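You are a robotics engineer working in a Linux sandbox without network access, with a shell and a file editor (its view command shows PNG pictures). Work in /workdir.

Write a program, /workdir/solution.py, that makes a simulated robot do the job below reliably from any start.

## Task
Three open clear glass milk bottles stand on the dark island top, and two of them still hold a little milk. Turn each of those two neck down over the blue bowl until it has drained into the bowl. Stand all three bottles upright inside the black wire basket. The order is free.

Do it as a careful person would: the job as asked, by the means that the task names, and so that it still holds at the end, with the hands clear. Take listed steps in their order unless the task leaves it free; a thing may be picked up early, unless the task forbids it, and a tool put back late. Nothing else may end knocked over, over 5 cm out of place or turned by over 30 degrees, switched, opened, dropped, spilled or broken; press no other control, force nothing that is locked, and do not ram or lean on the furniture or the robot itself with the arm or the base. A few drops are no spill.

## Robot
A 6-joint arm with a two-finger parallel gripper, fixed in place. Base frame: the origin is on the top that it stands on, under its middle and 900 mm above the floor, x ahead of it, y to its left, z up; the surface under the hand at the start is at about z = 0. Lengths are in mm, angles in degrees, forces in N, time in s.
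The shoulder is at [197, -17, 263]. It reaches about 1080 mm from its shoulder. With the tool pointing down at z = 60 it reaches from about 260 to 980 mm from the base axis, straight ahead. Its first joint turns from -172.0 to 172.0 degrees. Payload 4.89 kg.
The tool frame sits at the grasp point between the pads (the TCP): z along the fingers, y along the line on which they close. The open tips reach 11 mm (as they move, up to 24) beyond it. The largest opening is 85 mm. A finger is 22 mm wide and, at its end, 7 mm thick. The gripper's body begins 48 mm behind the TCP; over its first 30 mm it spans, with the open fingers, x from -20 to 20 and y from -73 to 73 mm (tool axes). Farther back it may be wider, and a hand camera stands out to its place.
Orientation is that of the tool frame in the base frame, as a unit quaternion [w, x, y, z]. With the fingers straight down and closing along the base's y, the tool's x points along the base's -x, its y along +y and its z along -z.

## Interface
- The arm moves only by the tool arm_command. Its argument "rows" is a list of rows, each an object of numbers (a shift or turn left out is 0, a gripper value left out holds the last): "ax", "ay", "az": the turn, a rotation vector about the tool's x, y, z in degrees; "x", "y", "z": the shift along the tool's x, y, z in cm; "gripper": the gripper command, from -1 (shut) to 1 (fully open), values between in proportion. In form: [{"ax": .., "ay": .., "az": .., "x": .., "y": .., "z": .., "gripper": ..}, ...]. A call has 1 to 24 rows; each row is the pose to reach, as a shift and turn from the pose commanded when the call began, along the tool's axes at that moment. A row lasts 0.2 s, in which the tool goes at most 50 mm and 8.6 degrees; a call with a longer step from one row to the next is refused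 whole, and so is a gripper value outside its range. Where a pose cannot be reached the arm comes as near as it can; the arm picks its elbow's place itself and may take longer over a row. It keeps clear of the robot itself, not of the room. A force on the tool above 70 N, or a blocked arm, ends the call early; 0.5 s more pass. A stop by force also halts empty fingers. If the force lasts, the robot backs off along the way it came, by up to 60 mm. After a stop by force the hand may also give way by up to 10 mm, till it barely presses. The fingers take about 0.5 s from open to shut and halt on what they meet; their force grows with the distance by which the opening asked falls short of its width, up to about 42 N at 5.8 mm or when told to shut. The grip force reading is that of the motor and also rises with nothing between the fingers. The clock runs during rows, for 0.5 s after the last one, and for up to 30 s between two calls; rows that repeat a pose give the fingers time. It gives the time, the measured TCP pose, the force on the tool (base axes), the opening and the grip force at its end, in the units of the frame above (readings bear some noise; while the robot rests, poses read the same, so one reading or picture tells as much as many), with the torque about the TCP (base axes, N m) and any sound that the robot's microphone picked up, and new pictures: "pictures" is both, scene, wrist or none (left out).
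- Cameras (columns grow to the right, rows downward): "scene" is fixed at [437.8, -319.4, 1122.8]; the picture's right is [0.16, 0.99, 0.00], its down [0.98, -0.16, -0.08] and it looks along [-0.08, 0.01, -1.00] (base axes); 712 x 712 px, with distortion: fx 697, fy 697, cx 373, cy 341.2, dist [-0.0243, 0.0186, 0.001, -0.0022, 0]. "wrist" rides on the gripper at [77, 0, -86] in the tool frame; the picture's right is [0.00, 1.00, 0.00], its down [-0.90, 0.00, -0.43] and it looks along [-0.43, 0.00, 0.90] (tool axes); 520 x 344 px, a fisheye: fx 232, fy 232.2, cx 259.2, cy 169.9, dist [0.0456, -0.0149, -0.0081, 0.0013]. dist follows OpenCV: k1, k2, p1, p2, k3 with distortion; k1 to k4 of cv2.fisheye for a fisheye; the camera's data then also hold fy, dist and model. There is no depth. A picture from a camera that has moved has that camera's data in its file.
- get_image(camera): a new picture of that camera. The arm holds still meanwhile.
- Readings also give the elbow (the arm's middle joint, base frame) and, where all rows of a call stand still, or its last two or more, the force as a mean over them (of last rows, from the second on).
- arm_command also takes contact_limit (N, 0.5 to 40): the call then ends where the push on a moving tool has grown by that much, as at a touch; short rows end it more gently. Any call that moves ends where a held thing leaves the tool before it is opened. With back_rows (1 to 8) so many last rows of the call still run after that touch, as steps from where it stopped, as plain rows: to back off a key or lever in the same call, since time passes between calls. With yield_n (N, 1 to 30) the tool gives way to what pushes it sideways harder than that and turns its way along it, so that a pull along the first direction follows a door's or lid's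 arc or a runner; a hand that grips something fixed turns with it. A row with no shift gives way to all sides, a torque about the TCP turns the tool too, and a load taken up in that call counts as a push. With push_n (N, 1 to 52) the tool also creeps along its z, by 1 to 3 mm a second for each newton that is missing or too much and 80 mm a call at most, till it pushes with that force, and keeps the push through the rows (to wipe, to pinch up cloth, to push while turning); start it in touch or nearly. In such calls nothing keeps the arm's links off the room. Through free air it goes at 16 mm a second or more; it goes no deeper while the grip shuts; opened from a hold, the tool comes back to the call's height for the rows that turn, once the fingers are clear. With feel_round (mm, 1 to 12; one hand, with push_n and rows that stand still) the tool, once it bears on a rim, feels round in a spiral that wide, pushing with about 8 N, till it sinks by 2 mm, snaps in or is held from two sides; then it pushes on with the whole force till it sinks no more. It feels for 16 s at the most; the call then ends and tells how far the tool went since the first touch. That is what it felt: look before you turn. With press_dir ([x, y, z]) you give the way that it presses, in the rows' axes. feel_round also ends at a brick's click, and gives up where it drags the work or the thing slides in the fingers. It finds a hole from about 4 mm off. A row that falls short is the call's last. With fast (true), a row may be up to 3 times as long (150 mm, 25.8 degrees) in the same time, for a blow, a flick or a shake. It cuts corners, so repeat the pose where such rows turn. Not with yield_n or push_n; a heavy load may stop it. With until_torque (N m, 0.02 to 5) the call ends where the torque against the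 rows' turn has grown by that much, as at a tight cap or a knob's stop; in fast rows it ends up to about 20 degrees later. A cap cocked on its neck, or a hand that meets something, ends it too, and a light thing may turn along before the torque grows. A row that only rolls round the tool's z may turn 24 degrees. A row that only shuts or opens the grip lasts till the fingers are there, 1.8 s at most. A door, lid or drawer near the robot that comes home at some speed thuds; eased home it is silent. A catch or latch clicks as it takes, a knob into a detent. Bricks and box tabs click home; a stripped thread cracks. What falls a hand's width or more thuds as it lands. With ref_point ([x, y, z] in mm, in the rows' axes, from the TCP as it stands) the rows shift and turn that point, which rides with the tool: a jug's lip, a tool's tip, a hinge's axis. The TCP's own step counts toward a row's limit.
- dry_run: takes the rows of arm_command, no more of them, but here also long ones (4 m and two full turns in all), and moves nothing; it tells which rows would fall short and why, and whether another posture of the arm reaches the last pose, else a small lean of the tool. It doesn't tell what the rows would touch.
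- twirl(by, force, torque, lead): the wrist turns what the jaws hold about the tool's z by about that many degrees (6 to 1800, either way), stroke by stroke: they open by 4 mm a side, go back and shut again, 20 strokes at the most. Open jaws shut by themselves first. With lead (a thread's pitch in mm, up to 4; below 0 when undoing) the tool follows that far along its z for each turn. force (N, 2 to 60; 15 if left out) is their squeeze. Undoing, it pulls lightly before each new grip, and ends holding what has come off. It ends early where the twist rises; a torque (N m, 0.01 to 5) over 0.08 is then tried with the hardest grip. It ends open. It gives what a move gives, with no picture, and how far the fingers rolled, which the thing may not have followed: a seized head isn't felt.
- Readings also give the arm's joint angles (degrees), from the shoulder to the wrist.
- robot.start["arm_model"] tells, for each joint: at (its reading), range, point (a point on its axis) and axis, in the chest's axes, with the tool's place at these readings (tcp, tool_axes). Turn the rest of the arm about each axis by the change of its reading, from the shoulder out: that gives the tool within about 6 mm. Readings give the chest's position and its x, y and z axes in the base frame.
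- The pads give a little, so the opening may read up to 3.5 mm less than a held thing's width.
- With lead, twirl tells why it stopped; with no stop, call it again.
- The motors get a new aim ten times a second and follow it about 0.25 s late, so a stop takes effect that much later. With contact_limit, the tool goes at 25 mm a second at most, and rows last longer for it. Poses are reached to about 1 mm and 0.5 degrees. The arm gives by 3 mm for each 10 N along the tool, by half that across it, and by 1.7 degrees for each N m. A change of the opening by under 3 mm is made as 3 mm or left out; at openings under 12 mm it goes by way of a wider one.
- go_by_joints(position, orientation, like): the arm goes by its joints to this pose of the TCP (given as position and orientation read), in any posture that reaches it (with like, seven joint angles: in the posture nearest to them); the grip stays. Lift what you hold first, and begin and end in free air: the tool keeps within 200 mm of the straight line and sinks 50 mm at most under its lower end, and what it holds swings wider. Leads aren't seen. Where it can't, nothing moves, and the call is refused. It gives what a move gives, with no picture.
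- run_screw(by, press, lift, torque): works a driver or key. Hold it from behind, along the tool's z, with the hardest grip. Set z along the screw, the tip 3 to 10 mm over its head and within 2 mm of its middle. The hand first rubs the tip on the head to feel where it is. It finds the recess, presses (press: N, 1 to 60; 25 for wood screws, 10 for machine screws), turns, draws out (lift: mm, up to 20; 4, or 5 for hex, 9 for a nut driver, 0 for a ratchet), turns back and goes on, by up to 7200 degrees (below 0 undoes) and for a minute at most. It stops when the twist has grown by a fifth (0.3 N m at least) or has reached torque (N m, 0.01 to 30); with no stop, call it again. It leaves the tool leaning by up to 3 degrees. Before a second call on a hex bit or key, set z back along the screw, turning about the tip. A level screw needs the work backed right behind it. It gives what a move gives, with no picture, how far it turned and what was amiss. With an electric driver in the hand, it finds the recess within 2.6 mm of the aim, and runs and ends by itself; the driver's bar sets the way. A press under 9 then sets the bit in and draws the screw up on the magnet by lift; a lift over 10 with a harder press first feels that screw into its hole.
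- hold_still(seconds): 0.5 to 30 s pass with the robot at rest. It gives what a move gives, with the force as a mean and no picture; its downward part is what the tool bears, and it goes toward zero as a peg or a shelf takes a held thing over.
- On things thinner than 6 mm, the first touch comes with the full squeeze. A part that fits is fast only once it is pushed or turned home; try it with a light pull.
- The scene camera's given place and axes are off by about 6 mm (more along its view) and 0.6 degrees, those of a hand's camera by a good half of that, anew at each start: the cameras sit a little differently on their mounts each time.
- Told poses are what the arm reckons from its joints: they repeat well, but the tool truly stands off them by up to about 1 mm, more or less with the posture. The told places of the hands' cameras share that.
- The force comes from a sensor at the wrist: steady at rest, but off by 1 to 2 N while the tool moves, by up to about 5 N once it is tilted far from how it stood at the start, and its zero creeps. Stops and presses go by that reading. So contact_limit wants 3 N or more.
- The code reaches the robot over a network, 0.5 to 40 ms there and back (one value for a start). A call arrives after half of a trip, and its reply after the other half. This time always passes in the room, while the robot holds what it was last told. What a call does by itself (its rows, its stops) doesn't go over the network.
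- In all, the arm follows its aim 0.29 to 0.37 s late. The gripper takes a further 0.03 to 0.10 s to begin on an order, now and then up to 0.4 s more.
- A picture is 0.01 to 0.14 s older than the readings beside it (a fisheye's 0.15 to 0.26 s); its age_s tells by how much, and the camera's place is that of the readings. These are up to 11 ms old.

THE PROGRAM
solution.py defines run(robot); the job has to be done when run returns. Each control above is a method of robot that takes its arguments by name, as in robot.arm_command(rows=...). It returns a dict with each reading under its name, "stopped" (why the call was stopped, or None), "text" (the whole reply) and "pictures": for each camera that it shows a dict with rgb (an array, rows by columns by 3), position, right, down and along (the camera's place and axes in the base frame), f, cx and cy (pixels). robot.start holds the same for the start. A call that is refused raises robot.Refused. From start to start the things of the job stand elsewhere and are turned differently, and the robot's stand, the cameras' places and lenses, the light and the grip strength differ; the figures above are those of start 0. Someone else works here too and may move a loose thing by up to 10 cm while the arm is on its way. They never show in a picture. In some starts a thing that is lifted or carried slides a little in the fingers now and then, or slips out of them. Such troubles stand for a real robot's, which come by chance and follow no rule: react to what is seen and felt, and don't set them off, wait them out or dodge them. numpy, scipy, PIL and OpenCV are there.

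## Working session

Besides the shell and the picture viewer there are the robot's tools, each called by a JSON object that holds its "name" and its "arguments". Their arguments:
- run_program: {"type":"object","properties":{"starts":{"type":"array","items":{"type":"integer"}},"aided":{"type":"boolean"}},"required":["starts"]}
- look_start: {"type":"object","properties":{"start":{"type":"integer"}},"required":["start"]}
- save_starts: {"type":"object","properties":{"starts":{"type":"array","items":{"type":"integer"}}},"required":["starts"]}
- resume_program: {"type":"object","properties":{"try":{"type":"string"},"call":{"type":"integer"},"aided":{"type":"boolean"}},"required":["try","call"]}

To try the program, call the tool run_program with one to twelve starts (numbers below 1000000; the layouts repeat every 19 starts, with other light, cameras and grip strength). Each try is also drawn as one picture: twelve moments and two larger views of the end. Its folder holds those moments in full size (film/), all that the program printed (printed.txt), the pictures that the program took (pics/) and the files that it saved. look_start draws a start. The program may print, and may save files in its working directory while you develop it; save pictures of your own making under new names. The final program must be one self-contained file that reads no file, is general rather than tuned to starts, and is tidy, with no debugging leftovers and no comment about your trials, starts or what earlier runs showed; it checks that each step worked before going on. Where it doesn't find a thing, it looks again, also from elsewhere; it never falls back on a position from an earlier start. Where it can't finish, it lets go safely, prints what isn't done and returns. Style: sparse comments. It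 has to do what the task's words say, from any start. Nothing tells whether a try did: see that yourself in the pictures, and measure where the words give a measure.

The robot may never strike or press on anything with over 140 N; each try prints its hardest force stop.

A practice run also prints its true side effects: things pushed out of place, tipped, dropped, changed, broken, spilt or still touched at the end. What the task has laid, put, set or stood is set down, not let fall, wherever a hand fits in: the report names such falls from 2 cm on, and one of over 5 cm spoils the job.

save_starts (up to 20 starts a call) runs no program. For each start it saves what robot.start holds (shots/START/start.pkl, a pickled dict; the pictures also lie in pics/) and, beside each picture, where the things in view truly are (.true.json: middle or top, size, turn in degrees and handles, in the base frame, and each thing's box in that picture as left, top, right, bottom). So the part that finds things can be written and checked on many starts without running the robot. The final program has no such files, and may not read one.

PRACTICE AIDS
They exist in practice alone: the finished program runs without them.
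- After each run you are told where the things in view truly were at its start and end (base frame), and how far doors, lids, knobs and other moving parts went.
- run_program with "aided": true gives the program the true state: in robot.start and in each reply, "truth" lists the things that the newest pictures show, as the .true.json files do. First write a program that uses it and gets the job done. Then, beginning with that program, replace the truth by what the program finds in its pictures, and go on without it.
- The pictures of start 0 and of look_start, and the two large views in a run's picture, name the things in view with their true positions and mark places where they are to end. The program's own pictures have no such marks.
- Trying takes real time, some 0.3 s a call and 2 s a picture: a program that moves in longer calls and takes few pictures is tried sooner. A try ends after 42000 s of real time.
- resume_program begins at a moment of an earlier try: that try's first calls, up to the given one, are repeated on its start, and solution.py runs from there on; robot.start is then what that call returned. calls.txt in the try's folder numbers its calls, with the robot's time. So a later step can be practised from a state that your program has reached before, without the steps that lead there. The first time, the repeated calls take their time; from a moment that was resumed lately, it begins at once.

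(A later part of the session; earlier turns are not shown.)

{"name": "run_program", "arguments": {"starts": [0,1,3,5,7,9,10,11], "aided": true}}

```text
start 0: the program ran to its end; ended at 568 s after 193 calls; force stops 0; side effects: none; picture: runs/016_start0/film.png
truly, at the start (base frame, mm): capped milk bottle middle [383.0, -194.0, 95.0], turned -90.0 degrees; soup bowl middle [390.0, -35.0, 30.0], turned 106.0 degrees; wire basket top [325.0, -610.0, 4.0], turned -180.0 degrees; capped milk bottle middle [470.0, -300.0, 95.0], turned -180.0 degrees; capped milk bottle middle [541.0, -160.0, 95.0], turned 82.0 degrees; dish cloth middle [248.0, -372.0, 1.0], its own corners [[350.0, -260.0, 3.0], [142.0, -269.0, 1.0], [150.0, -478.0, 1.0], [358.0, -469.0, 2.0]], 100% lying open; wire basket middle [325.0, -610.0, 52.0], turned -180.0 degrees
truly, at the end (base frame, mm): capped milk bottle middle [263.0, -624.0, 100.0], turned -108.0 degrees; soup bowl middle [390.0, -35.0, 30.0], turned 106.0 degrees; capped milk bottle middle [323.0, -570.0, 100.0], turned -133.0 degrees; capped milk bottle middle [389.0, -623.0, 100.0], turned 34.0 degrees; preserve jar middle [540.0, -450.0, 46.0], turned -110.0 degrees; wire basket middle [325.0, -610.0, 52.0], turned 180.0 degrees; breakfast cup middle [643.0, -424.0, 33.0], turned -165.0 degrees; dish cloth middle [248.0, -372.0, 1.0], its own corners [[350.0, -260.0, 3.0], [142.0, -269.0, 1.0], [150.0, -478.0, 1.0], [358.0, -469.0, 2.0]], 100% lying open; breakfast cup middle [634.0, -294.0, 33.0], turned 160.0 degrees; pepper mill top middle [381.0, -850.0, 118.0], turned to -0.0 degrees (shut 0.0, open 360.0); teaspoon middle [566.0, -750.0, 3.0], turned -160.0 degrees; spoon stand middle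 [511.0, -840.0, 135.0], turned -180.0 degrees
truly, parts that move: pepper mill top turns from 0 (shut) to 360 (open) degrees: -0 at the start, -0 to -0 on the way, -0 at the end

start 1: the program ran to its end; ended at 577 s after 192 calls; force stops 0; side effects: none; picture: runs/016_start1/film.png
truly, at the start (base frame, mm): capped milk bottle middle [270.0, 184.0, 95.0], turned 141.0 degrees; soup bowl middle [205.0, 347.0, 30.0], turned -135.0 degrees; wire basket top [575.0, -248.0, 4.0], turned -141.0 degrees; capped milk bottle middle [498.0, 139.0, 95.0], turned 42.0 degrees; capped milk bottle middle [454.0, 274.0, 95.0], turned 48.0 degrees; jar lid middle [452.0, 481.0, 99.0], turned -135.0 degrees; batter bowl middle [290.0, 559.0, 46.0], turned -135.0 degrees; egg middle [64.0, 393.0, 36.0], turned -131.0 degrees; milk jug middle [97.0, 208.0, 60.0], turned -55.0 degrees; egg middle [30.0, 354.0, 36.0], turned -131.0 degrees; empty jar middle [452.0, 481.0, 52.0], turned -135.0 degrees; egg middle [25.0, 428.0, 36.0], turned -131.0 degrees; egg middle [-9.0, 388.0, 36.0], turned -131.0 degrees; small egg rack middle [11.0, 371.0, 18.0], turned -131.0 degrees
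truly, at the end (base frame, mm): capped milk bottle middle [531.0, -301.0, 100.0], turned 97.0 degrees; soup bowl middle [205.0, 347.0, 30.0], turned -135.0 degrees; capped milk bottle middle [553.0, -217.0, 100.0], turned 81.0 degrees; capped milk bottle middle [636.0, -225.0, 100.0], turned -8.0 degrees; wire basket middle [575.0, -248.0, 52.0], turned -141.0 degrees; preserve jar middle [665.0, 99.0, 46.0], turned -65.0 degrees; pepper mill top middle [835.0, -296.0, 118.0], turned to -0.0 degrees (shut 0.0, open 360.0); salt jar lid middle [771.0, -374.0, 99.0], turned -160.0 degrees; salt shaker lid middle [831.0, -364.0, 130.0], turned -135.0 degrees; spoon stand middle [920.0, -197.0, 135.0], turned -135.0 degrees; dish cloth middle [403.0, -53.0, 1.0], its own corners [[396.0, 99.0, 3.0], [255.0, -54.0, 1.0], [409.0, -196.0, 1.0], [549.0, -43.0, 2.0]], 100% lying open; pepper mill middle [835.0, -296.0, 50.0], turned -135.0 degrees; teaspoon middle [895.0, -95.0, 3.0], turned -115.0 degrees; salt jar middle [771.0, -374.0, 52.0], turned -160.0 degrees; breakfast cup middle [720.0, 190.0, 33.0], turned -120.0 degrees; salt shaker middle [831.0, -364.0, 55.0], turned -135.0 degrees
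truly, parts that move: pepper mill top turns from 0 (shut) to 360 (open) degrees: -0 at the start, -0 to -0 on the way, -0 at the end
Looking afresh: there is no free way for the arm.

start 3: the program ran to its end; ended at 494 s after 162 calls; force stops 0; side effects: none; picture: runs/016_start3/film.png
truly, at the start (base frame, mm): capped milk bottle middle [346.0, -218.0, 95.0], turned -2.0 degrees; soup bowl middle [381.0, -21.0, 30.0], turned -84.0 degrees; wire basket top [325.0, -610.0, 4.0], turned -180.0 degrees; capped milk bottle middle [406.0, -309.0, 95.0], turned 89.0 degrees; capped milk bottle middle [657.0, -136.0, 95.0], turned -175.0 degrees; preserve jar middle [540.0, -450.0, 46.0], turned -110.0 degrees; wire basket middle [325.0, -610.0, 52.0], turned -180.0 degrees; breakfast cup middle [643.0, -424.0, 33.0], turned -165.0 degrees; dish cloth middle [248.0, -372.0, 1.0], its own corners [[350.0, -260.0, 3.0], [142.0, -269.0, 1.0], [150.0, -478.0, 1.0], [358.0, -469.0, 2.0]], 100% lying open; breakfast cup middle [634.0, -294.0, 33.0], turned 160.0 degrees
truly, at the end (base frame, mm): capped milk bottle middle [329.0, -573.0, 100.0], turned 54.0 degrees; soup bowl middle [381.0, -21.0, 30.0], turned -84.0 degrees; wire basket top [325.0, -610.0, 4.0], turned -180.0 degrees; capped milk bottle middle [258.0, -622.0, 100.0], turned 73.0 degrees; capped milk bottle middle [393.0, -627.0, 100.0], turned 112.0 degrees; preserve jar middle [540.0, -450.0, 46.0], turned -110.0 degrees; wire basket middle [325.0, -610.0, 52.0], turned -180.0 degrees; breakfast cup middle [643.0, -424.0, 33.0], turned -165.0 degrees; dish cloth middle [248.0, -372.0, 1.0], its own corners [[350.0, -260.0, 3.0], [142.0, -269.0, 1.0], [150.0,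 -478.0, 1.0], [358.0, -469.0, 2.0]], 100% lying open; breakfast cup middle [634.0, -294.0, 33.0], turned 160.0 degrees; pepper mill top middle [381.0, -850.0, 118.0], turned to -0.0 degrees (shut 0.0, open 360.0); teaspoon middle [566.0, -750.0, 3.0], turned -160.0 degrees; spoon stand middle [511.0, -840.0, 135.0], turned -180.0 degrees
truly, parts that move: pepper mill top turns from 0 (shut) to 360 (open) degrees: -0 at the start, -0 to -0 on the way, -0 at the end

start 5: the program ran to its end; ended at 474 s after 158 calls; force stops 0; side effects: none; picture: runs/016_start5/film.png
truly, at the start (base frame, mm): capped milk bottle middle [400.0, -200.0, 95.0], turned -180.0 degrees; soup bowl middle [381.0, -30.0, 30.0], turned 4.0 degrees; wire basket top [237.0, -668.0, 4.0], turned -178.0 degrees; capped milk bottle middle [470.0, -350.0, 95.0], turned -180.0 degrees; capped milk bottle middle [513.0, -123.0, 95.0], turned 9.0 degrees; preserve jar middle [540.0, -500.0, 46.0], turned -110.0 degrees; dish cloth middle [248.0, -422.0, 1.0], its own corners [[350.0, -310.0, 3.0], [142.0, -319.0, 1.0], [150.0, -528.0, 1.0], [358.0, -519.0, 2.0]], 100% lying open
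truly, at the end (base frame, mm): capped milk bottle middle [174.0, -686.0, 100.0], turned 147.0 degrees; soup bowl middle [381.0, -30.0, 30.0], turned 3.0 degrees; wire basket top [237.0, -668.0, 4.0], turned -178.0 degrees; capped milk bottle middle [239.0, -629.0, 100.0], turned -119.0 degrees; capped milk bottle middle [300.0, -685.0, 100.0], turned 34.0 degrees; pepper mill top middle [381.0, -900.0, 118.0], turned to -0.0 degrees (shut 0.0, open 360.0); wire basket middle [237.0, -668.0, 52.0], turned -178.0 degrees; salt shaker lid middle [331.0, -945.0, 130.0], turned -180.0 degrees; spoon stand middle [511.0, -890.0, 135.0], turned -180.0 degrees; salt jar lid middle [281.0, -910.0, 99.0], turned 155.0 degrees; preserve jar middle [540.0, -500.0, 46.0], turned -110.0 degrees; pepper mill middle [381.0, -900.0, 50.0], turned -180.0 degrees; teaspoon middle [566.0, -800.0, 3.0], turned -160.0 degrees; salt jar middle [281.0, -910.0, 52.0], turned 155.0 degrees; salt shaker middle [331.0, -945.0, 55.0], turned -180.0 degrees; dish cloth middle [248.0, -422.0, 1.0], its own corners [[350.0, -310.0, 3.0], [142.0, -319.0, 1.0], [150.0, -528.0, 1.0], [358.0, -519.0, 2.0]], 100% lying open
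truly, parts that move: pepper mill top turns from 0 (shut) to 360 (open) degrees: -0 at the start, -0 to -0 on the way, -0 at the end

start 7: the program ran to its end; ended at 495 s after 160 calls; force stops 0; side effects: none; picture: runs/016_start7/film.png
truly, at the start (base frame, mm): capped milk bottle middle [455.0, -68.0, 95.0], turned -6.0 degrees; soup bowl middle [390.0, 100.0, 30.0], turned -180.0 degrees; wire basket top [325.0, -560.0, 4.0], turned -180.0 degrees; capped milk bottle middle [492.0, -237.0, 95.0], turned 5.0 degrees; capped milk bottle middle [581.0, -86.0, 95.0], turned -176.0 degrees; preserve jar middle [540.0, -400.0, 46.0], turned -110.0 degrees; dish cloth middle [248.0, -322.0, 1.0], its own corners [[350.0, -210.0, 3.0], [142.0, -219.0, 1.0], [150.0, -428.0, 1.0], [358.0, -419.0, 2.0]], 100% lying open; breakfast cup middle [634.0, -244.0, 33.0], turned 160.0 degrees; breakfast cup middle [643.0, -374.0, 33.0], turned -165.0 degrees; wire basket middle [325.0, -560.0, 52.0], turned -180.0 degrees
truly, at the end (base frame, mm): capped milk bottle middle [261.0, -575.0, 100.0], turned -49.0 degrees; soup bowl middle [390.0, 100.0, 30.0], turned -180.0 degrees; wire basket top [325.0, -560.0, 4.0], turned -180.0 degrees; capped milk bottle middle [325.0, -521.0, 100.0], turned 52.0 degrees; capped milk bottle middle [392.0, -575.0, 100.0], turned 133.0 degrees; preserve jar middle [540.0, -400.0, 46.0], turned -110.0 degrees; wire basket middle [325.0, -560.0, 52.0], turned -180.0 degrees; breakfast cup middle [643.0, -374.0, 33.0], turned -165.0 degrees; dish cloth middle [248.0, -322.0, 1.0], its own corners [[350.0, -210.0, 3.0], [142.0, -219.0, 1.0], [150.0, -428.0, 1.0], [358.0, -419.0, 2.0]], 100% lying open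; breakfast cup middle [634.0, -244.0, 33.0], turned 160.0 degrees; pepper mill top middle [381.0, -800.0, 118.0], turned to -0.0 degrees (shut 0.0, open 360.0); teaspoon middle [566.0, -700.0, 3.0], turned -160.0 degrees; spoon stand middle [511.0, -790.0, 135.0], turned -180.0 degrees
truly, parts that move: pepper mill top turns from 0 (shut) to 360 (open) degrees: -0 at the start, -0 to -0 on the way, -0 at the end

start 9: the program ran to its end; ended at 474 s after 157 calls; force stops 0; side effects: none; picture: runs/016_start9/film.png
truly, at the start (base frame, mm): capped milk bottle middle [549.0, -45.0, 95.0], turned 175.0 degrees; soup bowl middle [390.0, 50.0, 30.0], turned 180.0 degrees; wire basket top [254.0, -647.0, 4.0], turned 178.0 degrees; capped milk bottle middle [420.0, -322.0, 95.0], turned 91.0 degrees; capped milk bottle middle [635.0, -161.0, 95.0], turned -88.0 degrees; jar lid middle [660.0, -30.0, 99.0], turned 180.0 degrees; batter bowl middle [600.0, 140.0, 46.0], turned 180.0 degrees; egg middle [324.0, 183.0, 36.0], turned -176.0 degrees; egg middle [320.0, 234.0, 36.0], turned -176.0 degrees; egg middle [272.0, 179.0, 36.0], turned -176.0 degrees; milk jug middle [216.0, 28.0, 60.0], turned -100.0 degrees; empty jar middle [660.0, -30.0, 52.0], turned 180.0 degrees; egg middle [268.0, 231.0, 36.0], turned -176.0 degrees; small egg rack middle [270.0, 205.0, 18.0], turned -176.0 degrees; egg middle [216.0, 227.0, 36.0], turned -176.0 degrees
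truly, at the end (base frame, mm): capped milk bottle middle [185.0, -659.0, 100.0], turned 142.0 degrees; soup bowl middle [390.0, 50.0, 30.0], turned 180.0 degrees; capped milk bottle middle [258.0, -610.0, 100.0], turned 166.0 degrees; capped milk bottle middle [319.0, -665.0, 100.0], turned -149.0 degrees; pepper mill top middle [380.0, -850.0, 118.0], turned to -0.0 degrees (shut 0.0, open 360.0); spoon stand middle [511.0, -840.0, 135.0], turned 180.0 degrees; salt shaker lid middle [330.0, -895.0, 130.0], turned 180.0 degrees; salt jar lid middle [281.0, -860.0, 99.0], turned 155.0 degrees; wire basket middle [254.0, -647.0, 52.0], turned 178.0 degrees; pepper mill middle [380.0, -850.0, 50.0], turned 180.0 degrees; preserve jar middle [540.0, -450.0, 46.0], turned -110.0 degrees; teaspoon middle [565.0, -750.0, 3.0], turned -160.0 degrees; salt shaker middle [330.0, -895.0, 55.0], turned 180.0 degrees; salt jar middle [281.0, -860.0, 52.0], turned 155.0 degrees; spoon rest middle [604.0, -880.0, 9.0], turned 180.0 degrees; breakfast cup middle [643.0, -425.0, 33.0], turned -165.0 degrees
truly, parts that move: pepper mill top turns from 0 (shut) to 360 (open) degrees: -0 at the start, -0 to -0 on the way, -0 at the end

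start 10: the program ran to its end; ended at 471 s after 159 calls; force stops 0; side effects: none; picture: runs/016_start10/film.png
truly, at the start (base frame, mm): capped milk bottle middle [420.0, -144.0, 95.0], turned 80.0 degrees; soup bowl middle [390.0, 100.0, 30.0], turned -180.0 degrees; wire basket top [325.0, -560.0, 4.0], turned -180.0 degrees; capped milk bottle middle [480.0, -282.0, 95.0], turned 81.0 degrees; capped milk bottle middle [530.0, -80.0, 95.0], turned -180.0 degrees; jar lid middle [660.0, 20.0, 99.0], turned -180.0 degrees; breakfast cup middle [634.0, -244.0, 33.0], turned 160.0 degrees; empty jar middle [660.0, 20.0, 52.0], turned -180.0 degrees; preserve jar middle [540.0, -400.0, 46.0], turned -110.0 degrees; breakfast cup middle [643.0, -374.0, 33.0], turned -165.0 degrees
truly, at the end (base frame, mm): capped milk bottle middle [263.0, -577.0, 100.0], turned 47.0 degrees; soup bowl middle [390.0, 100.0, 30.0], turned 180.0 degrees; wire basket top [325.0, -560.0, 4.0], turned -180.0 degrees; capped milk bottle middle [331.0, -524.0, 100.0], turned 172.0 degrees; capped milk bottle middle [390.0, -576.0, 100.0], turned 129.0 degrees; preserve jar middle [540.0, -400.0, 46.0], turned -110.0 degrees; wire basket middle [325.0, -560.0, 52.0], turned -180.0 degrees; breakfast cup middle [643.0, -374.0, 33.0], turned -165.0 degrees; dish cloth middle [248.0, -322.0, 1.0], its own corners [[350.0, -210.0, 3.0], [142.0, -219.0, 1.0], [150.0, -428.0, 1.0], [358.0, -419.0, 2.0]], 100% lying open; breakfast cup middle [634.0, -244.0, 33.0], turned 160.0 degrees; pepper mill top middle [381.0, -800.0, 118.0], turned to -0.0 degrees (shut 0.0, open 360.0); teaspoon middle [566.0, -700.0, 3.0], turned -160.0 degrees; spoon stand middle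 [511.0, -790.0, 135.0], turned -180.0 degrees
truly, parts that move: pepper mill top turns from 0 (shut) to 360 (open) degrees: -0 at the start, -0 to -0 on the way, -0 at the end

start 11: the program ran to its end; ended at 481 s after 163 calls; force stops 0; side effects: none; picture: runs/016_start11/film.png
truly, at the start (base frame, mm): capped milk bottle middle [375.0, -85.0, 95.0], turned -89.0 degrees; soup bowl middle [390.0, 50.0, 30.0], turned -180.0 degrees; wire basket top [325.0, -610.0, 4.0], turned -180.0 degrees; capped milk bottle middle [421.0, -340.0, 95.0], turned 2.0 degrees; capped milk bottle middle [581.0, -136.0, 95.0], turned -5.0 degrees; batter bowl middle [600.0, 140.0, 46.0], turned -180.0 degrees; jar lid middle [660.0, -30.0, 99.0], turned -180.0 degrees; empty jar middle [660.0, -30.0, 52.0], turned -180.0 degrees; egg middle [324.0, 183.0, 36.0], turned -176.0 degrees; egg middle [320.0, 235.0, 36.0], turned -176.0 degrees
truly, at the end (base frame, mm): capped milk bottle middle [258.0, -623.0, 100.0], turned -141.0 degrees; soup bowl middle [390.0, 50.0, 30.0], turned -180.0 degrees; capped milk bottle middle [331.0, -573.0, 100.0], turned 72.0 degrees; capped milk bottle middle [390.0, -627.0, 100.0], turned -53.0 degrees; preserve jar middle [540.0, -450.0, 46.0], turned -110.0 degrees; wire basket middle [325.0, -610.0, 52.0], turned -180.0 degrees; breakfast cup middle [643.0, -424.0, 33.0], turned -165.0 degrees; dish cloth middle [248.0, -372.0, 1.0], its own corners [[350.0, -260.0, 3.0], [142.0, -269.0, 1.0], [150.0, -478.0, 1.0], [358.0, -469.0, 2.0]], 100% lying open; breakfast cup middle [634.0, -294.0, 33.0], turned 160.0 degrees; pepper mill top middle [381.0, -850.0, 118.0], turned to -0.0 degrees (shut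 0.0, open 360.0); teaspoon middle [566.0, -750.0, 3.0], turned -160.0 degrees; spoon stand middle [511.0, -840.0, 135.0], turned -180.0 degrees
truly, parts that move: pepper mill top turns from 0 (shut) to 360 (open) degrees: -0 at the start, -0 to -0 on the way, -0 at the end
```

```bash
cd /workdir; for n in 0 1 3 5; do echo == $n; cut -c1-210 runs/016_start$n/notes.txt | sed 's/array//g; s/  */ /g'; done
```

```text
== 0
-1 0 > survey
11 74 bowl found [389. -35.5] 0.681
11 74 basket found [ 325. -610. 0.] 0.132
11 74 found 12 [(0.31, ([ 469.5, -300. ]), 'M'), (0.3, ([ 383., -193.]), 'M'), (0.25, ([ 540.5, -159.5]), ''), (0.14, ([232., 44.]), 'M'), (0.1, ([315., 261.]), '')]
11 74 > pick [ 540.5 -159.5] False N
12 94 hover shift [ 1. -1.] 0.521 False ('err', ([ 0.5, -0.5]), 0)
13 100 grasp shift [ 1.5 -1. ] 0.365 False ('err', ([ 1. , -0.5]), 0)
13 105 hangs False 33.9 43.5 0.0 30.8 [-0.2, 0.3, -0.1]
13 109 > pick [ 540.5 -159.5] False N
14 114 hover shift [ 0. -1.] 0.535 False ('err', ([ 0.5, -0.5]), 0)
15 120 grasp shift [ 1. -1.] 0.237 False ('err', ([ 1.5, -1.5]), 0)
15 128 hangs True 4.8 43.5 43.5 41.2 [-0.1, 0.4, -3.9]
16 134 > stand_in_basket
17 140 basket [ 0. 0. -1.5] 0.112 [ 0.5 -0.5 -2. ] 0.115 [ 0. 0. -180.]
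18 149 basket [-1.5 0. 3. ] 0.152 [-1. -0.5 2.5] 0.16 [ 0. 0. -180.]
18 160 touch set_down 5.6 43.2 [-0.3, 0.5, -2.2] stopped in row 13: the force on the tool changed by as much as was asked; the commanded pose now lies on the row's line, as far along as the tool got
18 166 > pick [ 383. -193.] True B
19 179 hover shift [-10. -5.5] 0.433 False ('err', ([-10. , -4.5]), 0)
20 190 grasp shift [-10.5 3. ] 0.689 False ('err', ([-20.5, -1.5]), 0)
20 198 hangs True 5.0 72.8 72.8 41.6 [0.0, -0.2, -3.6]
21 204 > drain
22 252 > set_aside
23 273 touch set_down 0.5 72.8 [0.1, -0.1, -3.3] stopped in row 12: the force on the tool changed by as much as was asked; the commanded pose now lies on the row's line, as far along as the tool got
23 279 > pick [ 373. -198.5] False N
24 286 hover shift [ 5. 14.5] 0.444 False ('err', ([-3., 4.]), 0)
24 288 > pick [ 378. -184.] False N
25 293 hover shift [ 4. -6.5] 0.408 False ('err', ([ 1. , -2.5]), 0)
25 293 > search [ 378. -184.] False
28 312 found 3 [(0.24, ([ 469., -301.]), 'M'), (0.16, ([ 382.5, -186.5]), ''), (0.09, ([ 455. , -187.5]), ''), (0.08, ([336.5, -83. ]), ''), (0.07, ([ 431., -107.]), '')]
28 314 > pick [ 382.5 -186.5] False N
29 322 hover shift [-1. -3.5] 0.396 False ('err', ([ 0.5, -2. ]), 0)
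30 328 grasp shift [0. 2.] 0.623 False ('err', ([0.5, 0. ]), 0)
30 336 hangs True 5.2 41.1 41.1 41.7 [-0.4, 1.2, -3.9]
31 342 > stand_in_basket
32 348 basket [ 0. 0. -3.] 0.111 [ 0.5 0. -3.5] 0.114 [ 0. 0. 180.]
33 357 basket [ 1.5 0. -3. ] 0.148 [ 0.5 0. -2.5] 0.157 [ 0. 0. 180.]
33 369 touch set_down 4.9 41.1 [0.3, 0.5, -2.9] stopped in row 14: the force on the tool changed by as much as was asked; the commanded pose now lies on the row's line, as far along as the tool got
33 374 > pick [ 469.5 -300. ] True B
34 384 hover shift [1. 0.] 0.435 False ('err', ([0.5, 0. ]), 0)
35 395 grasp shift [3.5 0. ] 0.708 True ('err', ([3., 0.]), 0)
35 403 hangs True 4.9 72.8 72.8 41.8 [0.2, -0.5, -4.1]
36 409 > drain
37 458 > set_aside
38 479 touch set_down 7.9 68.0 [0.5, -0.3, -3.0] stopped in row 8: the force on the tool changed by as much as was asked; the commanded pose now lies on the row's line, as far along as the tool got
38 485 > pick [ 469.5 -300. ] False N
39 492 hover shift [7. 6.] 0.5 False ('err', ([ 0.5, -1. ]), 0)
40 498 grasp shift [-1.5 2.5] 0.596 False ('err', ([-1. , 1.5]), 0)
40 506 hangs True 5.0 44.0 44.0 41.3 [0.1, 1.5, -3.6]
41 511 > stand_in_basket
42 516 basket [ 0. 0. -1.5] 0.107 [-0.5 0. -1.5] 0.108 [ 0. 0. -180.]
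43 525 basket [ 0. 0. -3.] 0.122 [-1.5 0.5 3. ] 0.125 [ 0. 0. -180.]
43 536 touch set_down 6.4 43.5 [-0.3, 1.4, -3.5] stopped in row 13: the force on the tool changed by as much as was asked; the commanded pose now lies on the row's line, as far along as the tool got
43 542 > verify
46 568 basket [0. 0. 1.5] 0.119 [-0.5 0.5 1. ] 0.125 [ 0. 0. 180.]
46 568 verify [(0.076, ([-7.5, -4.5]), False), (0.063, ([ 1.5, -1.5]), False), (0.083, ([-3. , 1.5]), False)]
46 568 end 320 MB
== 1
-1 0 > survey
11 68 bowl found [206. 346.] 0.712
11 68 basket found [ 575. -248. 39.] 0.115
11 68 found 12 [(0.37, ([498. , 139.5]), 'M'), (0.3, ([271. , 184.5]), 'M'), (0.25, ([454., 275.]), ''), (0.17, ([ 904., -189.]), 'M'), (0.17, ([ 872., -323.]), '')]
11 68 > pick [454. 275.] False N
12 92 hover shift [1. 0.5] 0.489 False ('err', ([1. , 1.5]), 0)
13 99 grasp shift [0.5 0. ] 0.517 False ('err', ([0.5, 1. ]), 0)
13 106 hangs True 4.4 43.9 43.9 25.7 [-0.8, 0.3, -3.9]
14 111 > stand_in_basket
15 118 basket [0. 0. 1.5] 0.129 [ 0. -0.5 1. ] 0.132 [ 0. 0. -180.]
16 127 basket [ 0. -1.5 3. ] 0.143 [ 0.5 0.5 -2.5] 0.156 [ 0. 0. -180.]
16 138 touch set_down 5.0 43.9 [-1.5, -0.1, -2.9] stopped in row 13: the force on the tool changed by as much as was asked; the commanded pose now lies on the row's line, as far along as the tool got
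16 143 > pick [271. 184.5] True B
17 158 hover shift [-0.5 0.5] 0.795 True ('err', ([0.5, 1. ]), 0)
18 169 grasp shift [0. 0.] 0.623 True ('err', ([1. , 0.5]), 0)
18 176 hangs True 5.0 70.3 70.3 26.0 [-3.3, 0.3, -2.6]
19 182 > drain
20 226 > set_aside
21 243 touch set_down 0.8 70.3 [-3.5, -0.1, -2.3] stopped in row 13: the force on the tool changed by as much as was asked; the commanded pose now lies on the row's line, as far along as the tool got
21 249 > pick [223. 168.5] False N
21 249 TROUBLE pick there is no free way for the arm
21 249 > clear_hand
21 251 > survey
33 323 bowl found [205. 348.5] 0.501
33 323 basket found [ 575. -248. 39.5] 0.111
33 323 found 12 [(0.39, ([497.5, 140.5]), 'M'), (0.2, ([222., 169.]), ''), (0.14, ([ 633.5, -223.5]), ''), (0.14, ([ 949., -208.]), 'M'), (0.13, ([ 875. , -332.5]), '')]
33 323 > pick [222. 169.] False N
34 344 hover shift [-1. 0.] 0.775 False ('err', ([0., 1.]), 0)
35 350 grasp shift [-0.5 -1. ] 0.496 False ('err', ([0.5, 0. ]), 0)
35 358 hangs True 4.3 40.3 40.3 25.4 [-1.5, 0.7, -3.4]
36 363 > stand_in_basket
37 371 basket [ 3. 1.5 -3. ] 0.12 [-0.5 -1. 2. ] 0.116 [ 0. 0. -180.5]
38 380 basket [ 1.5 1.5 -3. ] 0.134 [-0.5 -1. 2. ] 0.149 [ 0. 0. -180.5]
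38 392 touch set_down 5.6 40.3 [-1.3, -0.2, -2.6] stopped in row 13: the force on the tool changed by as much as was asked; the commanded pose now lies on the row's line, as far along as the tool got
38 397 > pick [497.5 140.5] True B
39 407 hover shift [ 1.5 -2. ] 0.631 True ('err', ([ 1. , -0.5]), 0)
40 418 grasp shift [0. 2.5] 0.53 True ('err', ([-0.5, 4. ]), 0)
40 425 hangs True 4.4 73.2 73.2 25.0 [-2.9, -0.1, -3.9]
41 431 > drain
42 476 > set_aside
43 495 touch set_down 0.5 73.2 [-3.4, 0.0, -3.6] stopped in row 12: the force on the tool changed by as much as was asked; the commanded pose now lies on the row's line, as far along as the tool got
43 501 > pick [497.5 140.5] False N
44 507 hover shift [-1. 2.5] 0.576 False ('err', ([-2.5, 2. ]), 0)
45 513 grasp shift [ 1. -0.5] 0.39 False ('err', ([-1.5, 1.5]), 0)
45 521 hangs True 5.0 43.7 43.7 25.9 [-1.3, -0.2, -3.2]
46 526 > stand_in_basket
47 531 basket [ 0. 0. -1.5] 0.115 [-0.5 -0.5 0. ] 0.111 [ 0. 0. -180.5]
48 540 basket [ 0. 0. -1.5] 0.133 [ 0. 1. -1.] 0.146 [ 0. 0. -180.5]
48 552 touch set_down 5.2 43.7 [-1.6, 0.2, -2.7] stopped in row 13: the force on the tool changed by as much as was asked; the commanded pose now lies on the row's line, as far along as the tool got
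48 557 > verify
51 577 basket [0. 0. 0.] 0.133 [0. 0. 0.] 0.133 [ 0. 0. -180.5]
51 577 verify [(0.098, ([1.5, 0. ]), False), (0.105, ([0., 3.]), False), (0.095, ([-9., -3.]), False)]
51 577 end 387 MB
== 3
-1 0 > survey
11 72 bowl found [381. -21.5] 0.675
11 72 basket found [ 325.5 -610. -1.5] 0.157
11 72 found 12 [(0.34, ([ 407., -308.]), 'M'), (0.34, ([ 657., -136.]), ''), (0.33, ([ 346. , -217.5]), 'M'), (0.14, ([230.5, 40. ]), 'M'), (0.12, ([ 592.5, -406.5]), '')]
11 72 > pick [ 657. -136.] False N
12 92 hover shift [1.5 0. ] 0.842 False ('err', ([1.5, 0. ]), 0)
13 98 grasp shift [-0.5 1. ] 0.415 False ('err', ([-0.5, 1. ]), 0)
13 106 hangs True 5.3 40.7 40.7 21.3 [0.3, 0.6, -3.2]
14 111 > stand_in_basket
15 118 basket [ 0. 0. -1.5] 0.124 [ 0.5 -0.5 -1.5] 0.125 [ -0.5 0. -178.5]
16 127 basket [0. 0. 1.5] 0.139 [ 0.5 -0.5 1. ] 0.141 [ -0.5 0. -178.5]
16 138 touch set_down 4.8 40.7 [-0.9, 0.0, -1.9] stopped in row 13: the force on the tool changed by as much as was asked; the commanded pose now lies on the row's line, as far along as the tool got
16 143 > pick [ 407. -308.] True B
17 157 hover shift [ 0.5 -4.5] 0.552 True ('err', ([ 1.5, -3.5]), 0)
18 168 grasp shift [0.5 0. ] 0.512 True ('err', ([1.5, 1. ]), 0)
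18 175 hangs True 4.4 70.9 70.9 21.9 [-2.9, -0.2, -2.7]
19 181 > drain
20 227 > set_aside
21 246 touch set_down 0.9 70.9 [-3.0, -0.8, -2.1] stopped in row 12: the force on the tool changed by as much as was asked; the commanded pose now lies on the row's line, as far along as the tool got
21 252 > pick [ 407. -308.] False N
22 258 hover shift [-0.5 3.5] 0.775 False ('err', ([-0.5, 2.5]), 0)
23 264 grasp shift [-0.5 0. ] 0.309 False ('err', ([-1. , 2.5]), 0)
23 272 hangs True 4.2 40.7 40.7 21.5 [-0.3, 0.1, -3.0]
24 277 > stand_in_basket
25 282 basket [-1.5 0. 3. ] 0.103 [-3. 0. 4.5] 0.113 [ -0.5 0. -178.5]
26 291 basket [ 0. 0. -1.5] 0.149 [-1. 0. 4.5] 0.141 [ -0.5 0. -178.5]
26 302 touch set_down 4.7 40.7 [-0.6, -0.3, -2.0] stopped in row 13: the force on the tool changed by as much as was asked; the commanded pose now lies on the row's line, as far along as the tool got
26 307 > pick [ 346. -217.5] True B
27 317 hover shift [-0.5 1. ] 0.597 True ('err', ([-0.5, 1.5]), 0)
28 328 grasp shift [0.5 0.5] 0.84 True ('err', ([0.5, 1. ]), 0)
28 336 hangs True 4.7 69.5 69.5 21.6 [-2.4, -0.7, -2.8]
29 342 > drain
30 387 > set_aside
31 406 touch set_down 0.3 69.5 [-2.2, -0.7, -1.9] stopped in row 12: the force on the tool changed by as much as was asked; the commanded pose now lies on the row's line, as far along as the tool got
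31 412 > pick [ 346. -217.5] False N
32 418 hover shift [-0.5 2.5] 0.594 False ('err', ([0.5, 2. ]), 0)
33 424 grasp shift [0.5 0.5] 0.627 False ('err', ([1. , 2.5]), 0)
33 431 hangs True 4.5 41.8 41.0 21.9 [-0.4, 0.2, -3.0]
34 436 > stand_in_basket
35 441 basket [ 0. 0. -1.5] 0.099 [-0.5 -0.5 -1. ] 0.103 [ -0.5 0. -178.5]
36 451 basket [1.5 0. 0. ] 0.12 [0.5 0. 0.5] 0.124 [ -0.5 0. -178.5]
36 463 touch set_down 5.7 40.7 [0.5, -0.1, -2.4] stopped in row 13: the force on the tool changed by as much as was asked; the commanded pose now lies on the row's line, as far along as the tool got
36 468 > verify
39 494 basket [ 0. 0. -1.5] 0.119 [0. 1. 0.5] 0.12 [ -0.5 0. -178.5]
39 494 verify [(0.099, ([1.5, 0. ]), False), (0.14, ([1.5, 0. ]), False), (0.08, ([ 3. , -1.5]), False)]
39 494 end 322 MB
== 5
-1 0 > survey
11 70 bowl found [381.5 -32.5] 0.711
11 70 basket found [ 237.5 -669. 0. ] 0.155
11 70 found 12 [(0.38, ([ 400.5, -200.5]), 'M'), (0.35, ([ 470.5, -351. ]), 'M'), (0.27, ([ 513.5, -123. ]), ''), (0.12, ([ 226.5, -120.5]), ''), (0.12, ([ 41.5, -36. ]), '')]
11 70 > pick [ 513.5 -123. ] False N
12 89 hover shift [ 1.5 -1.5] 0.402 False ('err', ([ 2. , -1.5]), 0)
13 95 grasp shift [-0.5 1. ] 0.36 False ('err', ([0., 1.]), 0)
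13 103 hangs True 4.7 43.6 43.6 23.5 [-1.1, 1.3, -4.0]
14 108 > stand_in_basket
15 114 basket [-1.5 0. 3. ] 0.136 [-0.5 0.5 2.5] 0.151 [ -0.5 1. -178. ]
16 123 basket [0. 0. 1.5] 0.165 [0. 0.5 2. ] 0.179 [ -0.5 1. -178. ]
16 135 touch set_down 4.8 43.6 [-0.9, 0.4, -3.4] stopped in row 13: the force on the tool changed by as much as was asked; the commanded pose now lies on the row's line, as far along as the tool got
16 140 > pick [ 400.5 -200.5] True B
17 154 hover shift [1.5 0.5] 0.802 True ('err', ([2., 0.]), 0)
18 165 grasp shift [-3. -1.5] 0.733 True ('err', ([-2.5, -2. ]), 0)
18 172 hangs True 4.7 73.2 73.2 24.2 [-1.3, 1.3, -4.1]
19 178 > drain
20 222 > set_aside
21 239 touch set_down 0.3 73.2 [-0.9, 0.2, -4.0] stopped in row 14: the force on the tool changed by as much as was asked; the commanded pose now lies on the row's line, as far along as the tool got
21 245 > pick [ 400.5 -200.5] False N
22 251 hover shift [ 1. -1.] 0.793 False ('err', ([0.5, 0.5]), 0)
23 257 grasp shift [-0.5 0. ] 0.705 False ('err', ([0. , 0.5]), 0)
23 265 hangs True 4.9 42.8 42.8 23.7 [-1.8, -0.1, -4.5]
24 270 > stand_in_basket
25 276 basket [-1.5 0. 3. ] 0.099 [-1. -0.5 4. ] 0.113 [ -0.5 1. -178. ]
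26 285 basket [0. 0. 3.] 0.128 [0. 0.5 3. ] 0.136 [ -0.5 1. -178. ]
26 296 touch set_down 5.2 42.8 [-0.9, 0.3, -3.9] stopped in row 13: the force on the tool changed by as much as was asked; the commanded pose now lies on the row's line, as far along as the tool got
26 302 > pick [ 470.5 -351. ] True B
27 312 hover shift [-1.5 -1.5] 0.584 True ('err', ([-1. , -2.5]), 0)
28 322 grasp shift [2. 2.] 0.644 True ('err', ([2.5, 1. ]), 0)
28 330 hangs True 4.2 72.0 72.0 23.5 [-0.9, -0.8, -5.3]
29 335 > drain
30 382 > set_aside
31 402 touch set_down 0.6 71.6 [-1.1, -0.5, -5.8] stopped in row 12: the force on the tool changed by as much as was asked; the commanded pose now lies on the row's line, as far along as the tool got
31 408 > pick [ 470.5 -351. ] False N
32 414 hover shift [1. 5.] 0.569 False ('err', ([-0.5, 2. ]), 0)
33 420 grasp shift [ 0.5 -0.5] 0.57 False ('err', ([0. , 1.5]), 0)
33 428 hangs True 4.5 40.8 40.8 23.7 [-1.2, 0.3, -4.3]
34 433 > stand_in_basket
35 438 basket [0. 1.5 3. ] 0.089 [0. 1.5 4. ] 0.097 [ -0.5 1. -178. ]
36 447 basket [1.5 1.5 1.5] 0.108 [1. 1. 1.5] 0.125 [ -0.5 1. -178. ]
36 459 touch set_down 4.6 40.8 [-0.9, 0.8, -2.0] stopped in row 13: the force on the tool changed by as much as was asked; the commanded pose now lies on the row's line, as far along as the tool got
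36 464 > verify
38 474 basket [0. 0. 3.] 0.116 [-0.5 1. 3.5] 0.122 [ -0.5 1. -178. ]
38 474 verify [(0.116, ([ 0. , -1.5]), False), (0.074, ([-6., 0.]), False), (0.083, ([ 0., -3.]), False)]
38 474 end 320 MB
```

```bash
cd /workdir; for n in 7 9 10 11; do echo == $n; cut -c1-210 runs/016_start$n/notes.txt | sed 's/array//g; s/  */ /g' | grep -v '> \(drain\|set_aside\|stand\)'; done
```

```text
== 7
-1 0 > survey
11 71 bowl found [389. 99.5] 0.827
11 71 basket found [ 324.5 -560.5 -0.5] 0.127
11 71 found 12 [(0.35, ([454.5, -67.5]), 'M'), (0.31, ([ 491.5, -237. ]), 'M'), (0.27, ([581., -87.]), ''), (0.15, ([ 511.5, -815.5]), 'M'), (0.12, ([287.5, 275.5]), '')]
11 71 > pick [581. -87.] False N
12 92 hover shift [0.5 0.5] 0.564 False ('err', ([ 0.5, -0.5]), 0)
13 98 grasp shift [0.5 0.5] 0.425 False ('err', ([ 0.5, -0.5]), 0)
13 106 hangs True 4.9 43.9 43.9 35.8 [0.8, -1.1, -3.4]
15 118 basket [-1.5 0. 3. ] 0.098 [-1. -0.5 3. ] 0.102 [ 0.5 0.5 -179.5]
16 127 basket [0. 0. 0.] 0.139 [0. 0. 0.] 0.139 [ 0.5 0.5 -179.5]
16 138 touch set_down 5.5 43.9 [1.2, -0.8, -2.0] stopped in row 13: the force on the tool changed by as much as was asked; the commanded pose now lies on the row's line, as far along as the tool got
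16 144 > pick [454.5 -67.5] True B
17 158 hover shift [-1.5 -4. ] 0.651 True ('err', ([-2. , -3.5]), 0)
18 169 grasp shift [-14. -5.5] 0.748 False ('err', ([-14.5, -5. ]), 0)
18 177 hangs True 5.0 70.7 70.7 35.7 [3.6, -2.3, -0.9]
21 249 touch set_down 0.6 70.7 [3.8, -2.3, -0.2] stopped in row 13: the force on the tool changed by as much as was asked; the commanded pose now lies on the row's line, as far along as the tool got
21 255 > pick [454.5 -67.5] False N
22 262 hover shift [2. 0.] 0.547 False ('err', ([ 0.5, -0.5]), 0)
23 268 grasp shift [-1. 0.5] 0.597 False ('err', ([-0.5, 0. ]), 0)
23 276 hangs True 4.7 43.2 43.2 35.4 [0.8, -0.7, -3.2]
25 288 basket [ 1.5 0. -3. ] 0.079 [-2. 0. 3.5] 0.083 [ 0.5 0.5 180.5]
26 297 basket [-1.5 0. 1.5] 0.11 [ 1.5 -0.5 -2.5] 0.124 [ 0.5 0.5 180.5]
26 309 touch set_down 5.4 43.2 [1.1, -1.1, -1.8] stopped in row 13: the force on the tool changed by as much as was asked; the commanded pose now lies on the row's line, as far along as the tool got
26 314 > pick [ 491.5 -237. ] True B
27 323 hover shift [-1.5 -2. ] 0.442 True ('err', ([-2., -2.]), 0)
28 334 grasp shift [ 3.5 -16. ] 0.873 True ('err', ([ 3., -16.]), 0)
28 342 hangs True 4.5 73.1 73.1 35.6 [4.1, -2.2, -0.5]
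31 415 touch set_down 0.6 73.1 [3.7, -2.4, 0.0] stopped in row 12: the force on the tool changed by as much as was asked; the commanded pose now lies on the row's line, as far along as the tool got
31 421 > pick [ 491.5 -237. ] False N
32 428 hover shift [3. 1.5] 0.546 False ('err', ([-0.5, -1.5]), 0)
33 435 grasp shift [0.5 0.5] 0.529 False ('err', ([ 0., -1.]), 0)
33 443 hangs True 5.3 42.2 42.2 35.6 [0.5, -1.4, -2.2]
35 453 basket [-1.5 0. 3. ] 0.094 [-1.5 0. 2. ] 0.101 [ 0.5 0.5 180.5]
36 462 basket [-1.5 0. 0. ] 0.111 [0.5 0.5 1. ] 0.11 [ 0.5 0.5 180.5]
36 475 touch set_down 5.0 42.2 [0.6, -0.4, -2.2] stopped in row 13: the force on the tool changed by as much as was asked; the commanded pose now lies on the row's line, as far along as the tool got
36 479 > verify
39 495 basket [0. 0. 1.5] 0.12 [0. 0. 1.5] 0.12 [ 0.5 0.5 -179.5]
39 495 verify [(0.068, ([6. , 7.5]), False), (0.088, ([0., 0.]), False), (0.101, ([ 1.5, -1.5]), False)]
39 495 end 331 MB
== 9
-1 0 > survey
11 67 bowl found [389.5 47.5] 0.703
11 67 basket found [ 252.5 -648.5 -1.5] 0.075
11 67 found 12 [(0.3, ([ 419.5, -322.5]), 'M'), (0.24, ([548.5, -46. ]), 'M'), (0.2, ([ 634.5, -162.5]), ''), (0.12, ([ 511.5, -864.5]), 'M'), (0.1, ([ 591. , -408.5]), '')]
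11 67 > pick [ 634.5 -162.5] False N
12 88 hover shift [ 2. -2.] 0.733 False ('err', ([ 1.5, -3.5]), 0)
13 94 grasp shift [ 1.5 -0.5] 0.377 False ('err', ([ 1., -2.]), 0)
13 102 hangs True 4.7 44.1 44.1 32.2 [-0.3, -0.8, -1.8]
15 114 basket [-1.5 0. 1.5] 0.106 [-0.5 0.5 2.5] 0.118 [ 1.5 1.5 179.5]
16 123 basket [0. 0. 0.] 0.118 [0. 0. 0.] 0.118 [ 1.5 1.5 179.5]
16 134 touch set_down 5.3 44.1 [-0.4, -0.8, -2.9] stopped in row 13: the force on the tool changed by as much as was asked; the commanded pose now lies on the row's line, as far along as the tool got
16 139 > pick [548.5 -46. ] True B
17 154 hover shift [-1. -4.] 0.446 True ('err', ([-1.5, -5. ]), 0)
18 165 grasp shift [-13. -5.] 0.789 False ('err', ([-13.5, -6. ]), 0)
18 172 hangs True 4.8 72.1 72.1 32.4 [0.8, -3.0, -4.4]
21 242 touch set_down 0.9 72.1 [0.5, -2.9, -2.0] stopped in row 13: the force on the tool changed by as much as was asked; the commanded pose now lies on the row's line, as far along as the tool got
21 248 > pick [500.5 -62. ] False N
22 254 hover shift [1.5 4. ] 0.379 False ('err', ([1., 2.]), 0)
23 260 grasp shift [ 0. -4.] 0.369 False ('err', ([ 1., -2.]), 0)
23 267 hangs True 4.4 43.8 43.8 31.9 [0.5, -0.6, -1.0]
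25 279 basket [ 1.5 0. -1.5] 0.073 [-2.5 0.5 0.5] 0.078 [ 1.5 1.5 179.5]
26 288 basket [ 1.5 0. -1.5] 0.123 [ 0. 0. 179.5] 0.141 [ 1.5 1.5 179.5]
26 300 touch set_down 5.2 43.8 [0.5, -0.4, -1.1] stopped in row 13: the force on the tool changed by as much as was asked; the commanded pose now lies on the row's line, as far along as the tool got
26 304 > pick [ 419.5 -322.5] True B
27 314 hover shift [0.5 2.5] 0.561 True ('err', ([0., 2.]), 0)
28 324 grasp shift [ 0.5 -0.5] 0.842 True ('err', ([ 0., -1.]), 0)
28 332 hangs True 5.1 71.0 71.0 31.9 [0.0, -3.0, -4.1]
31 401 touch set_down 0.1 71.0 [0.3, -2.7, -3.3] stopped in row 12: the force on the tool changed by as much as was asked; the commanded pose now lies on the row's line, as far along as the tool got
31 407 > pick [ 419.5 -322.5] False N
32 413 hover shift [0. 5.] 0.504 False ('err', ([-1.5, 2.5]), 0)
33 419 grasp shift [ 1.5 -4. ] 0.591 False ('err', ([ 0. , -1.5]), 0)
33 427 hangs True 5.5 41.6 41.6 31.2 [0.2, -0.7, -1.7]
35 437 basket [1.5 1.5 1.5] 0.084 [0.5 1. 1.5] 0.088 [ 1.5 1.5 179.5]
36 447 basket [ 3. 0. -3.] 0.102 [ 1. 1. 180.] 0.107 [ 1.5 1.5 179.5]
36 459 touch set_down 5.3 41.6 [0.4, -0.2, -0.7] stopped in row 13: the force on the tool changed by as much as was asked; the commanded pose now lies on the row's line, as far along as the tool got
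36 464 > verify
38 474 basket [0. 0. 0.] 0.095 [0.5 0.5 0.5] 0.101 [ 1.5 1.5 179.5]
38 474 verify [(0.084, ([9. , 1.5]), False), (0.111, ([ 3. , -1.5]), False), (0.079, ([-4.5, 1.5]), False)]
38 474 end 344 MB
== 10
-1 0 > survey
11 68 bowl found [390. 99.] 0.827
11 68 basket found [ 325.5 -560.5 -0.5] 0.154
11 68 found 12 [(0.42, ([ 420.5, -144. ]), 'M'), (0.37, ([ 480., -283.]), 'M'), (0.24, ([530.5, -80.5]), ''), (0.14, ([343., 288.]), ''), (0.12, ([ 511. , -812.5]), 'M')]
11 68 > pick [530.5 -80.5] False N
12 88 hover shift [-0.5 1.5] 0.59 False ('err', ([0., 1.]), 0)
13 94 grasp shift [0.5 0.5] 0.678 False ('err', ([1., 0.]), 0)
13 101 hangs True 4.5 43.6 43.6 25.7 [0.9, 0.6, -3.0]
15 112 basket [ 0. 0. -1.5] 0.128 [-0.5 0.5 0.5] 0.13 [ -0.5 0.5 -179.5]
16 121 basket [0. 0. 0.] 0.145 [-0.5 0. 0.5] 0.157 [ -0.5 0.5 -179.5]
16 132 touch set_down 5.4 43.6 [1.0, 0.2, -2.6] stopped in row 14: the force on the tool changed by as much as was asked; the commanded pose now lies on the row's line, as far along as the tool got
16 137 > pick [ 420.5 -144. ] True B
17 151 hover shift [3. 1.5] 0.708 True ('err', ([3.5, 1.5]), 0)
18 162 grasp shift [19. 17.] 0.808 True ('err', ([19.5, 17. ]), 0)
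18 169 hangs True 4.8 71.6 71.6 25.5 [-1.2, -0.1, -4.5]
21 235 touch set_down -0.2 71.6 [-0.8, -0.3, -4.3] stopped in row 13: the force on the tool changed by as much as was asked; the commanded pose now lies on the row's line, as far along as the tool got
21 241 > pick [ 420.5 -144. ] False N
22 247 hover shift [ 1.5 -0.5] 0.772 False ('err', ([1. , 0.5]), 0)
23 253 grasp shift [-0.5 0. ] 0.795 False ('err', ([0.5, 0.5]), 0)
23 261 hangs True 4.7 43.6 43.6 25.7 [0.4, -0.1, -3.0]
25 271 basket [-1.5 0. 0. ] 0.107 [-1. 0. 0.] 0.11 [ -0.5 0.5 -179.5]
26 280 basket [ 0. 0. -3.] 0.145 [ 1. 0. -2.5] 0.154 [ -0.5 0.5 -179.5]
26 292 touch set_down 4.9 43.6 [0.2, 0.0, -2.1] stopped in row 13: the force on the tool changed by as much as was asked; the commanded pose now lies on the row's line, as far along as the tool got
26 296 > pick [ 480. -283.] True B
27 306 hover shift [-2.5 -1. ] 0.562 True ('err', ([-2.5, -2. ]), 0)
28 317 grasp shift [4.5 0. ] 0.863 True ('err', ([ 4.5, -1. ]), 0)
28 324 hangs True 5.1 72.8 72.8 26.1 [0.9, 0.8, -1.9]
31 396 touch set_down 0.4 72.8 [0.8, 1.7, -2.9] stopped in row 13: the force on the tool changed by as much as was asked; the commanded pose now lies on the row's line, as far along as the tool got
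31 402 > pick [ 464. -235.] False N
32 408 hover shift [0. 6.] 0.52 False ('err', ([-2., 4.]), 0)
33 414 grasp shift [ 1.5 -1.5] 0.668 False ('err', ([-0.5, 2.5]), 0)
33 421 hangs True 4.4 44.0 44.0 25.3 [0.4, 0.3, -3.2]
35 431 basket [0. 0. 0.] 0.129 [0.5 1. 1. ] 0.138 [ -0.5 0.5 180.5]
36 440 basket [ 0. 0. -3.] 0.125 [ -0.5 -0.5 178.5] 0.138 [ -0.5 0.5 180.5]
36 451 touch set_down 5.8 44.0 [0.5, -0.4, -2.2] stopped in row 13: the force on the tool changed by as much as was asked; the commanded pose now lies on the row's line, as far along as the tool got
36 455 > verify
39 471 basket [0. 1.5 1.5] 0.134 [0. 1. 1.] 0.143 [ -0.5 0.5 -179.5]
39 471 verify [(0.105, ([-4.5, -1.5]), False), (0.089, ([ 4.5, -3. ]), False), (0.083, ([ 0., -3.]), False)]
39 471 end 328 MB
== 11
-1 0 > survey
11 67 bowl found [390. 49.] 0.718
11 67 basket found [ 325. -610.5 -1.5] 0.132
11 67 found 12 [(0.34, ([ 421.5, -340.5]), 'M'), (0.32, ([ 581.5, -135.5]), ''), (0.26, ([375.5, -83.5]), 'M'), (0.11, ([263.5, 219. ]), ''), (0.1, ([ 644.5, -275. ]), '')]
11 67 > pick [ 581.5 -135.5] False N
12 86 hover shift [ 1.5 -2. ] 0.685 False ('err', ([ 2. , -1.5]), 0)
13 92 grasp shift [ 0.5 -0.5] 0.566 False ('err', ([1., 0.]), 0)
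13 99 hangs True 5.1 43.7 43.7 22.6 [0.9, -0.4, -2.4]
15 110 basket [0. 0. 1.5] 0.118 [0. 0.5 1.5] 0.12 [ 0. 0.5 -178.5]
16 119 basket [0. 0. 1.5] 0.154 [-1.5 -0.5 4.5] 0.162 [ 0. 0.5 -178.5]
16 130 touch set_down 5.3 43.7 [1.5, -0.4, -2.7] stopped in row 13: the force on the tool changed by as much as was asked; the commanded pose now lies on the row's line, as far along as the tool got
16 135 > pick [375.5 -83.5] True B
17 148 hover shift [ 2.5 -4. ] 0.881 True ('err', ([ 3. , -2.5]), 0)
18 159 grasp shift [ 0.5 -1. ] 0.735 True ('err', ([1. , 0.5]), 0)
18 166 hangs True 5.7 72.9 72.9 22.8 [3.4, 0.6, -2.8]
21 233 touch set_down 0.0 72.9 [3.5, 0.6, -2.9] stopped in row 13: the force on the tool changed by as much as was asked; the commanded pose now lies on the row's line, as far along as the tool got
21 238 > pick [375.5 -83.5] False N
22 244 hover shift [-1. 2.] 0.717 False ('err', ([-0.5, 1.5]), 0)
23 250 grasp shift [0. 0.] 0.945 False ('err', ([-0.5, 1.5]), 0)
23 257 hangs True 4.9 44.0 44.0 22.8 [1.7, -0.5, -2.6]
25 272 basket [-1.5 0. 3. ] 0.1 [-2. 0. 4.] 0.102 [ 0. 0.5 -178.5]
26 281 basket [ 1.5 0. -1.5] 0.157 [ 1.5 0. -1.5] 0.157 [ 0. 0.5 -178.5]
26 292 touch set_down 9.7 43.3 [1.8, -0.2, -2.9] stopped in row 11: the force on the tool changed by as much as was asked; the commanded pose now lies on the row's line, as far along as the tool got
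26 296 > pick [ 421.5 -340.5] True B
27 306 hover shift [2.5 2.5] 0.643 True ('err', ([3., 2.]), 0)
28 317 grasp shift [-0.5 0.5] 0.977 True ('err', ([0., 0.]), 0)
28 324 hangs True 4.8 73.3 73.3 22.3 [1.9, 1.0, -5.4]
31 396 touch set_down 5.8 71.0 [1.8, 1.3, -5.2] stopped in row 10: the force on the tool changed by as much as was asked; the commanded pose now lies on the row's line, as far along as the tool got
31 401 > pick [ 421.5 -340.5] False N
32 408 hover shift [-0.5 2.5] 0.576 False ('err', ([0., 3.]), 0)
33 414 grasp shift [ 0. -0.5] 0.581 False ('err', ([0. , 2.5]), 0)
33 421 hangs True 5.2 44.0 43.7 22.7 [1.6, -0.4, -3.1]
35 431 basket [1.5 0. 0. ] 0.106 [2. 1. 1.5] 0.113 [ 0. 0.5 181.5]
36 440 basket [1.5 0. 0. ] 0.137 [1.5 0.5 0. ] 0.139 [ 0. 0.5 181.5]
36 452 touch set_down 4.2 43.7 [1.7, -0.7, -2.4] stopped in row 13: the force on the tool changed by as much as was asked; the commanded pose now lies on the row's line, as far along as the tool got
36 456 > verify
39 481 basket [0. 0. 1.5] 0.136 [0. 0.5 2. ] 0.14 [ 0. 0.5 -178.5]
39 481 verify [(0.099, ([1.5, 1.5]), False), (0.102, ([-1.5, -3. ]), False), (0.11, ([ 3., -3.]), False)]
39 481 end 318 MB
```

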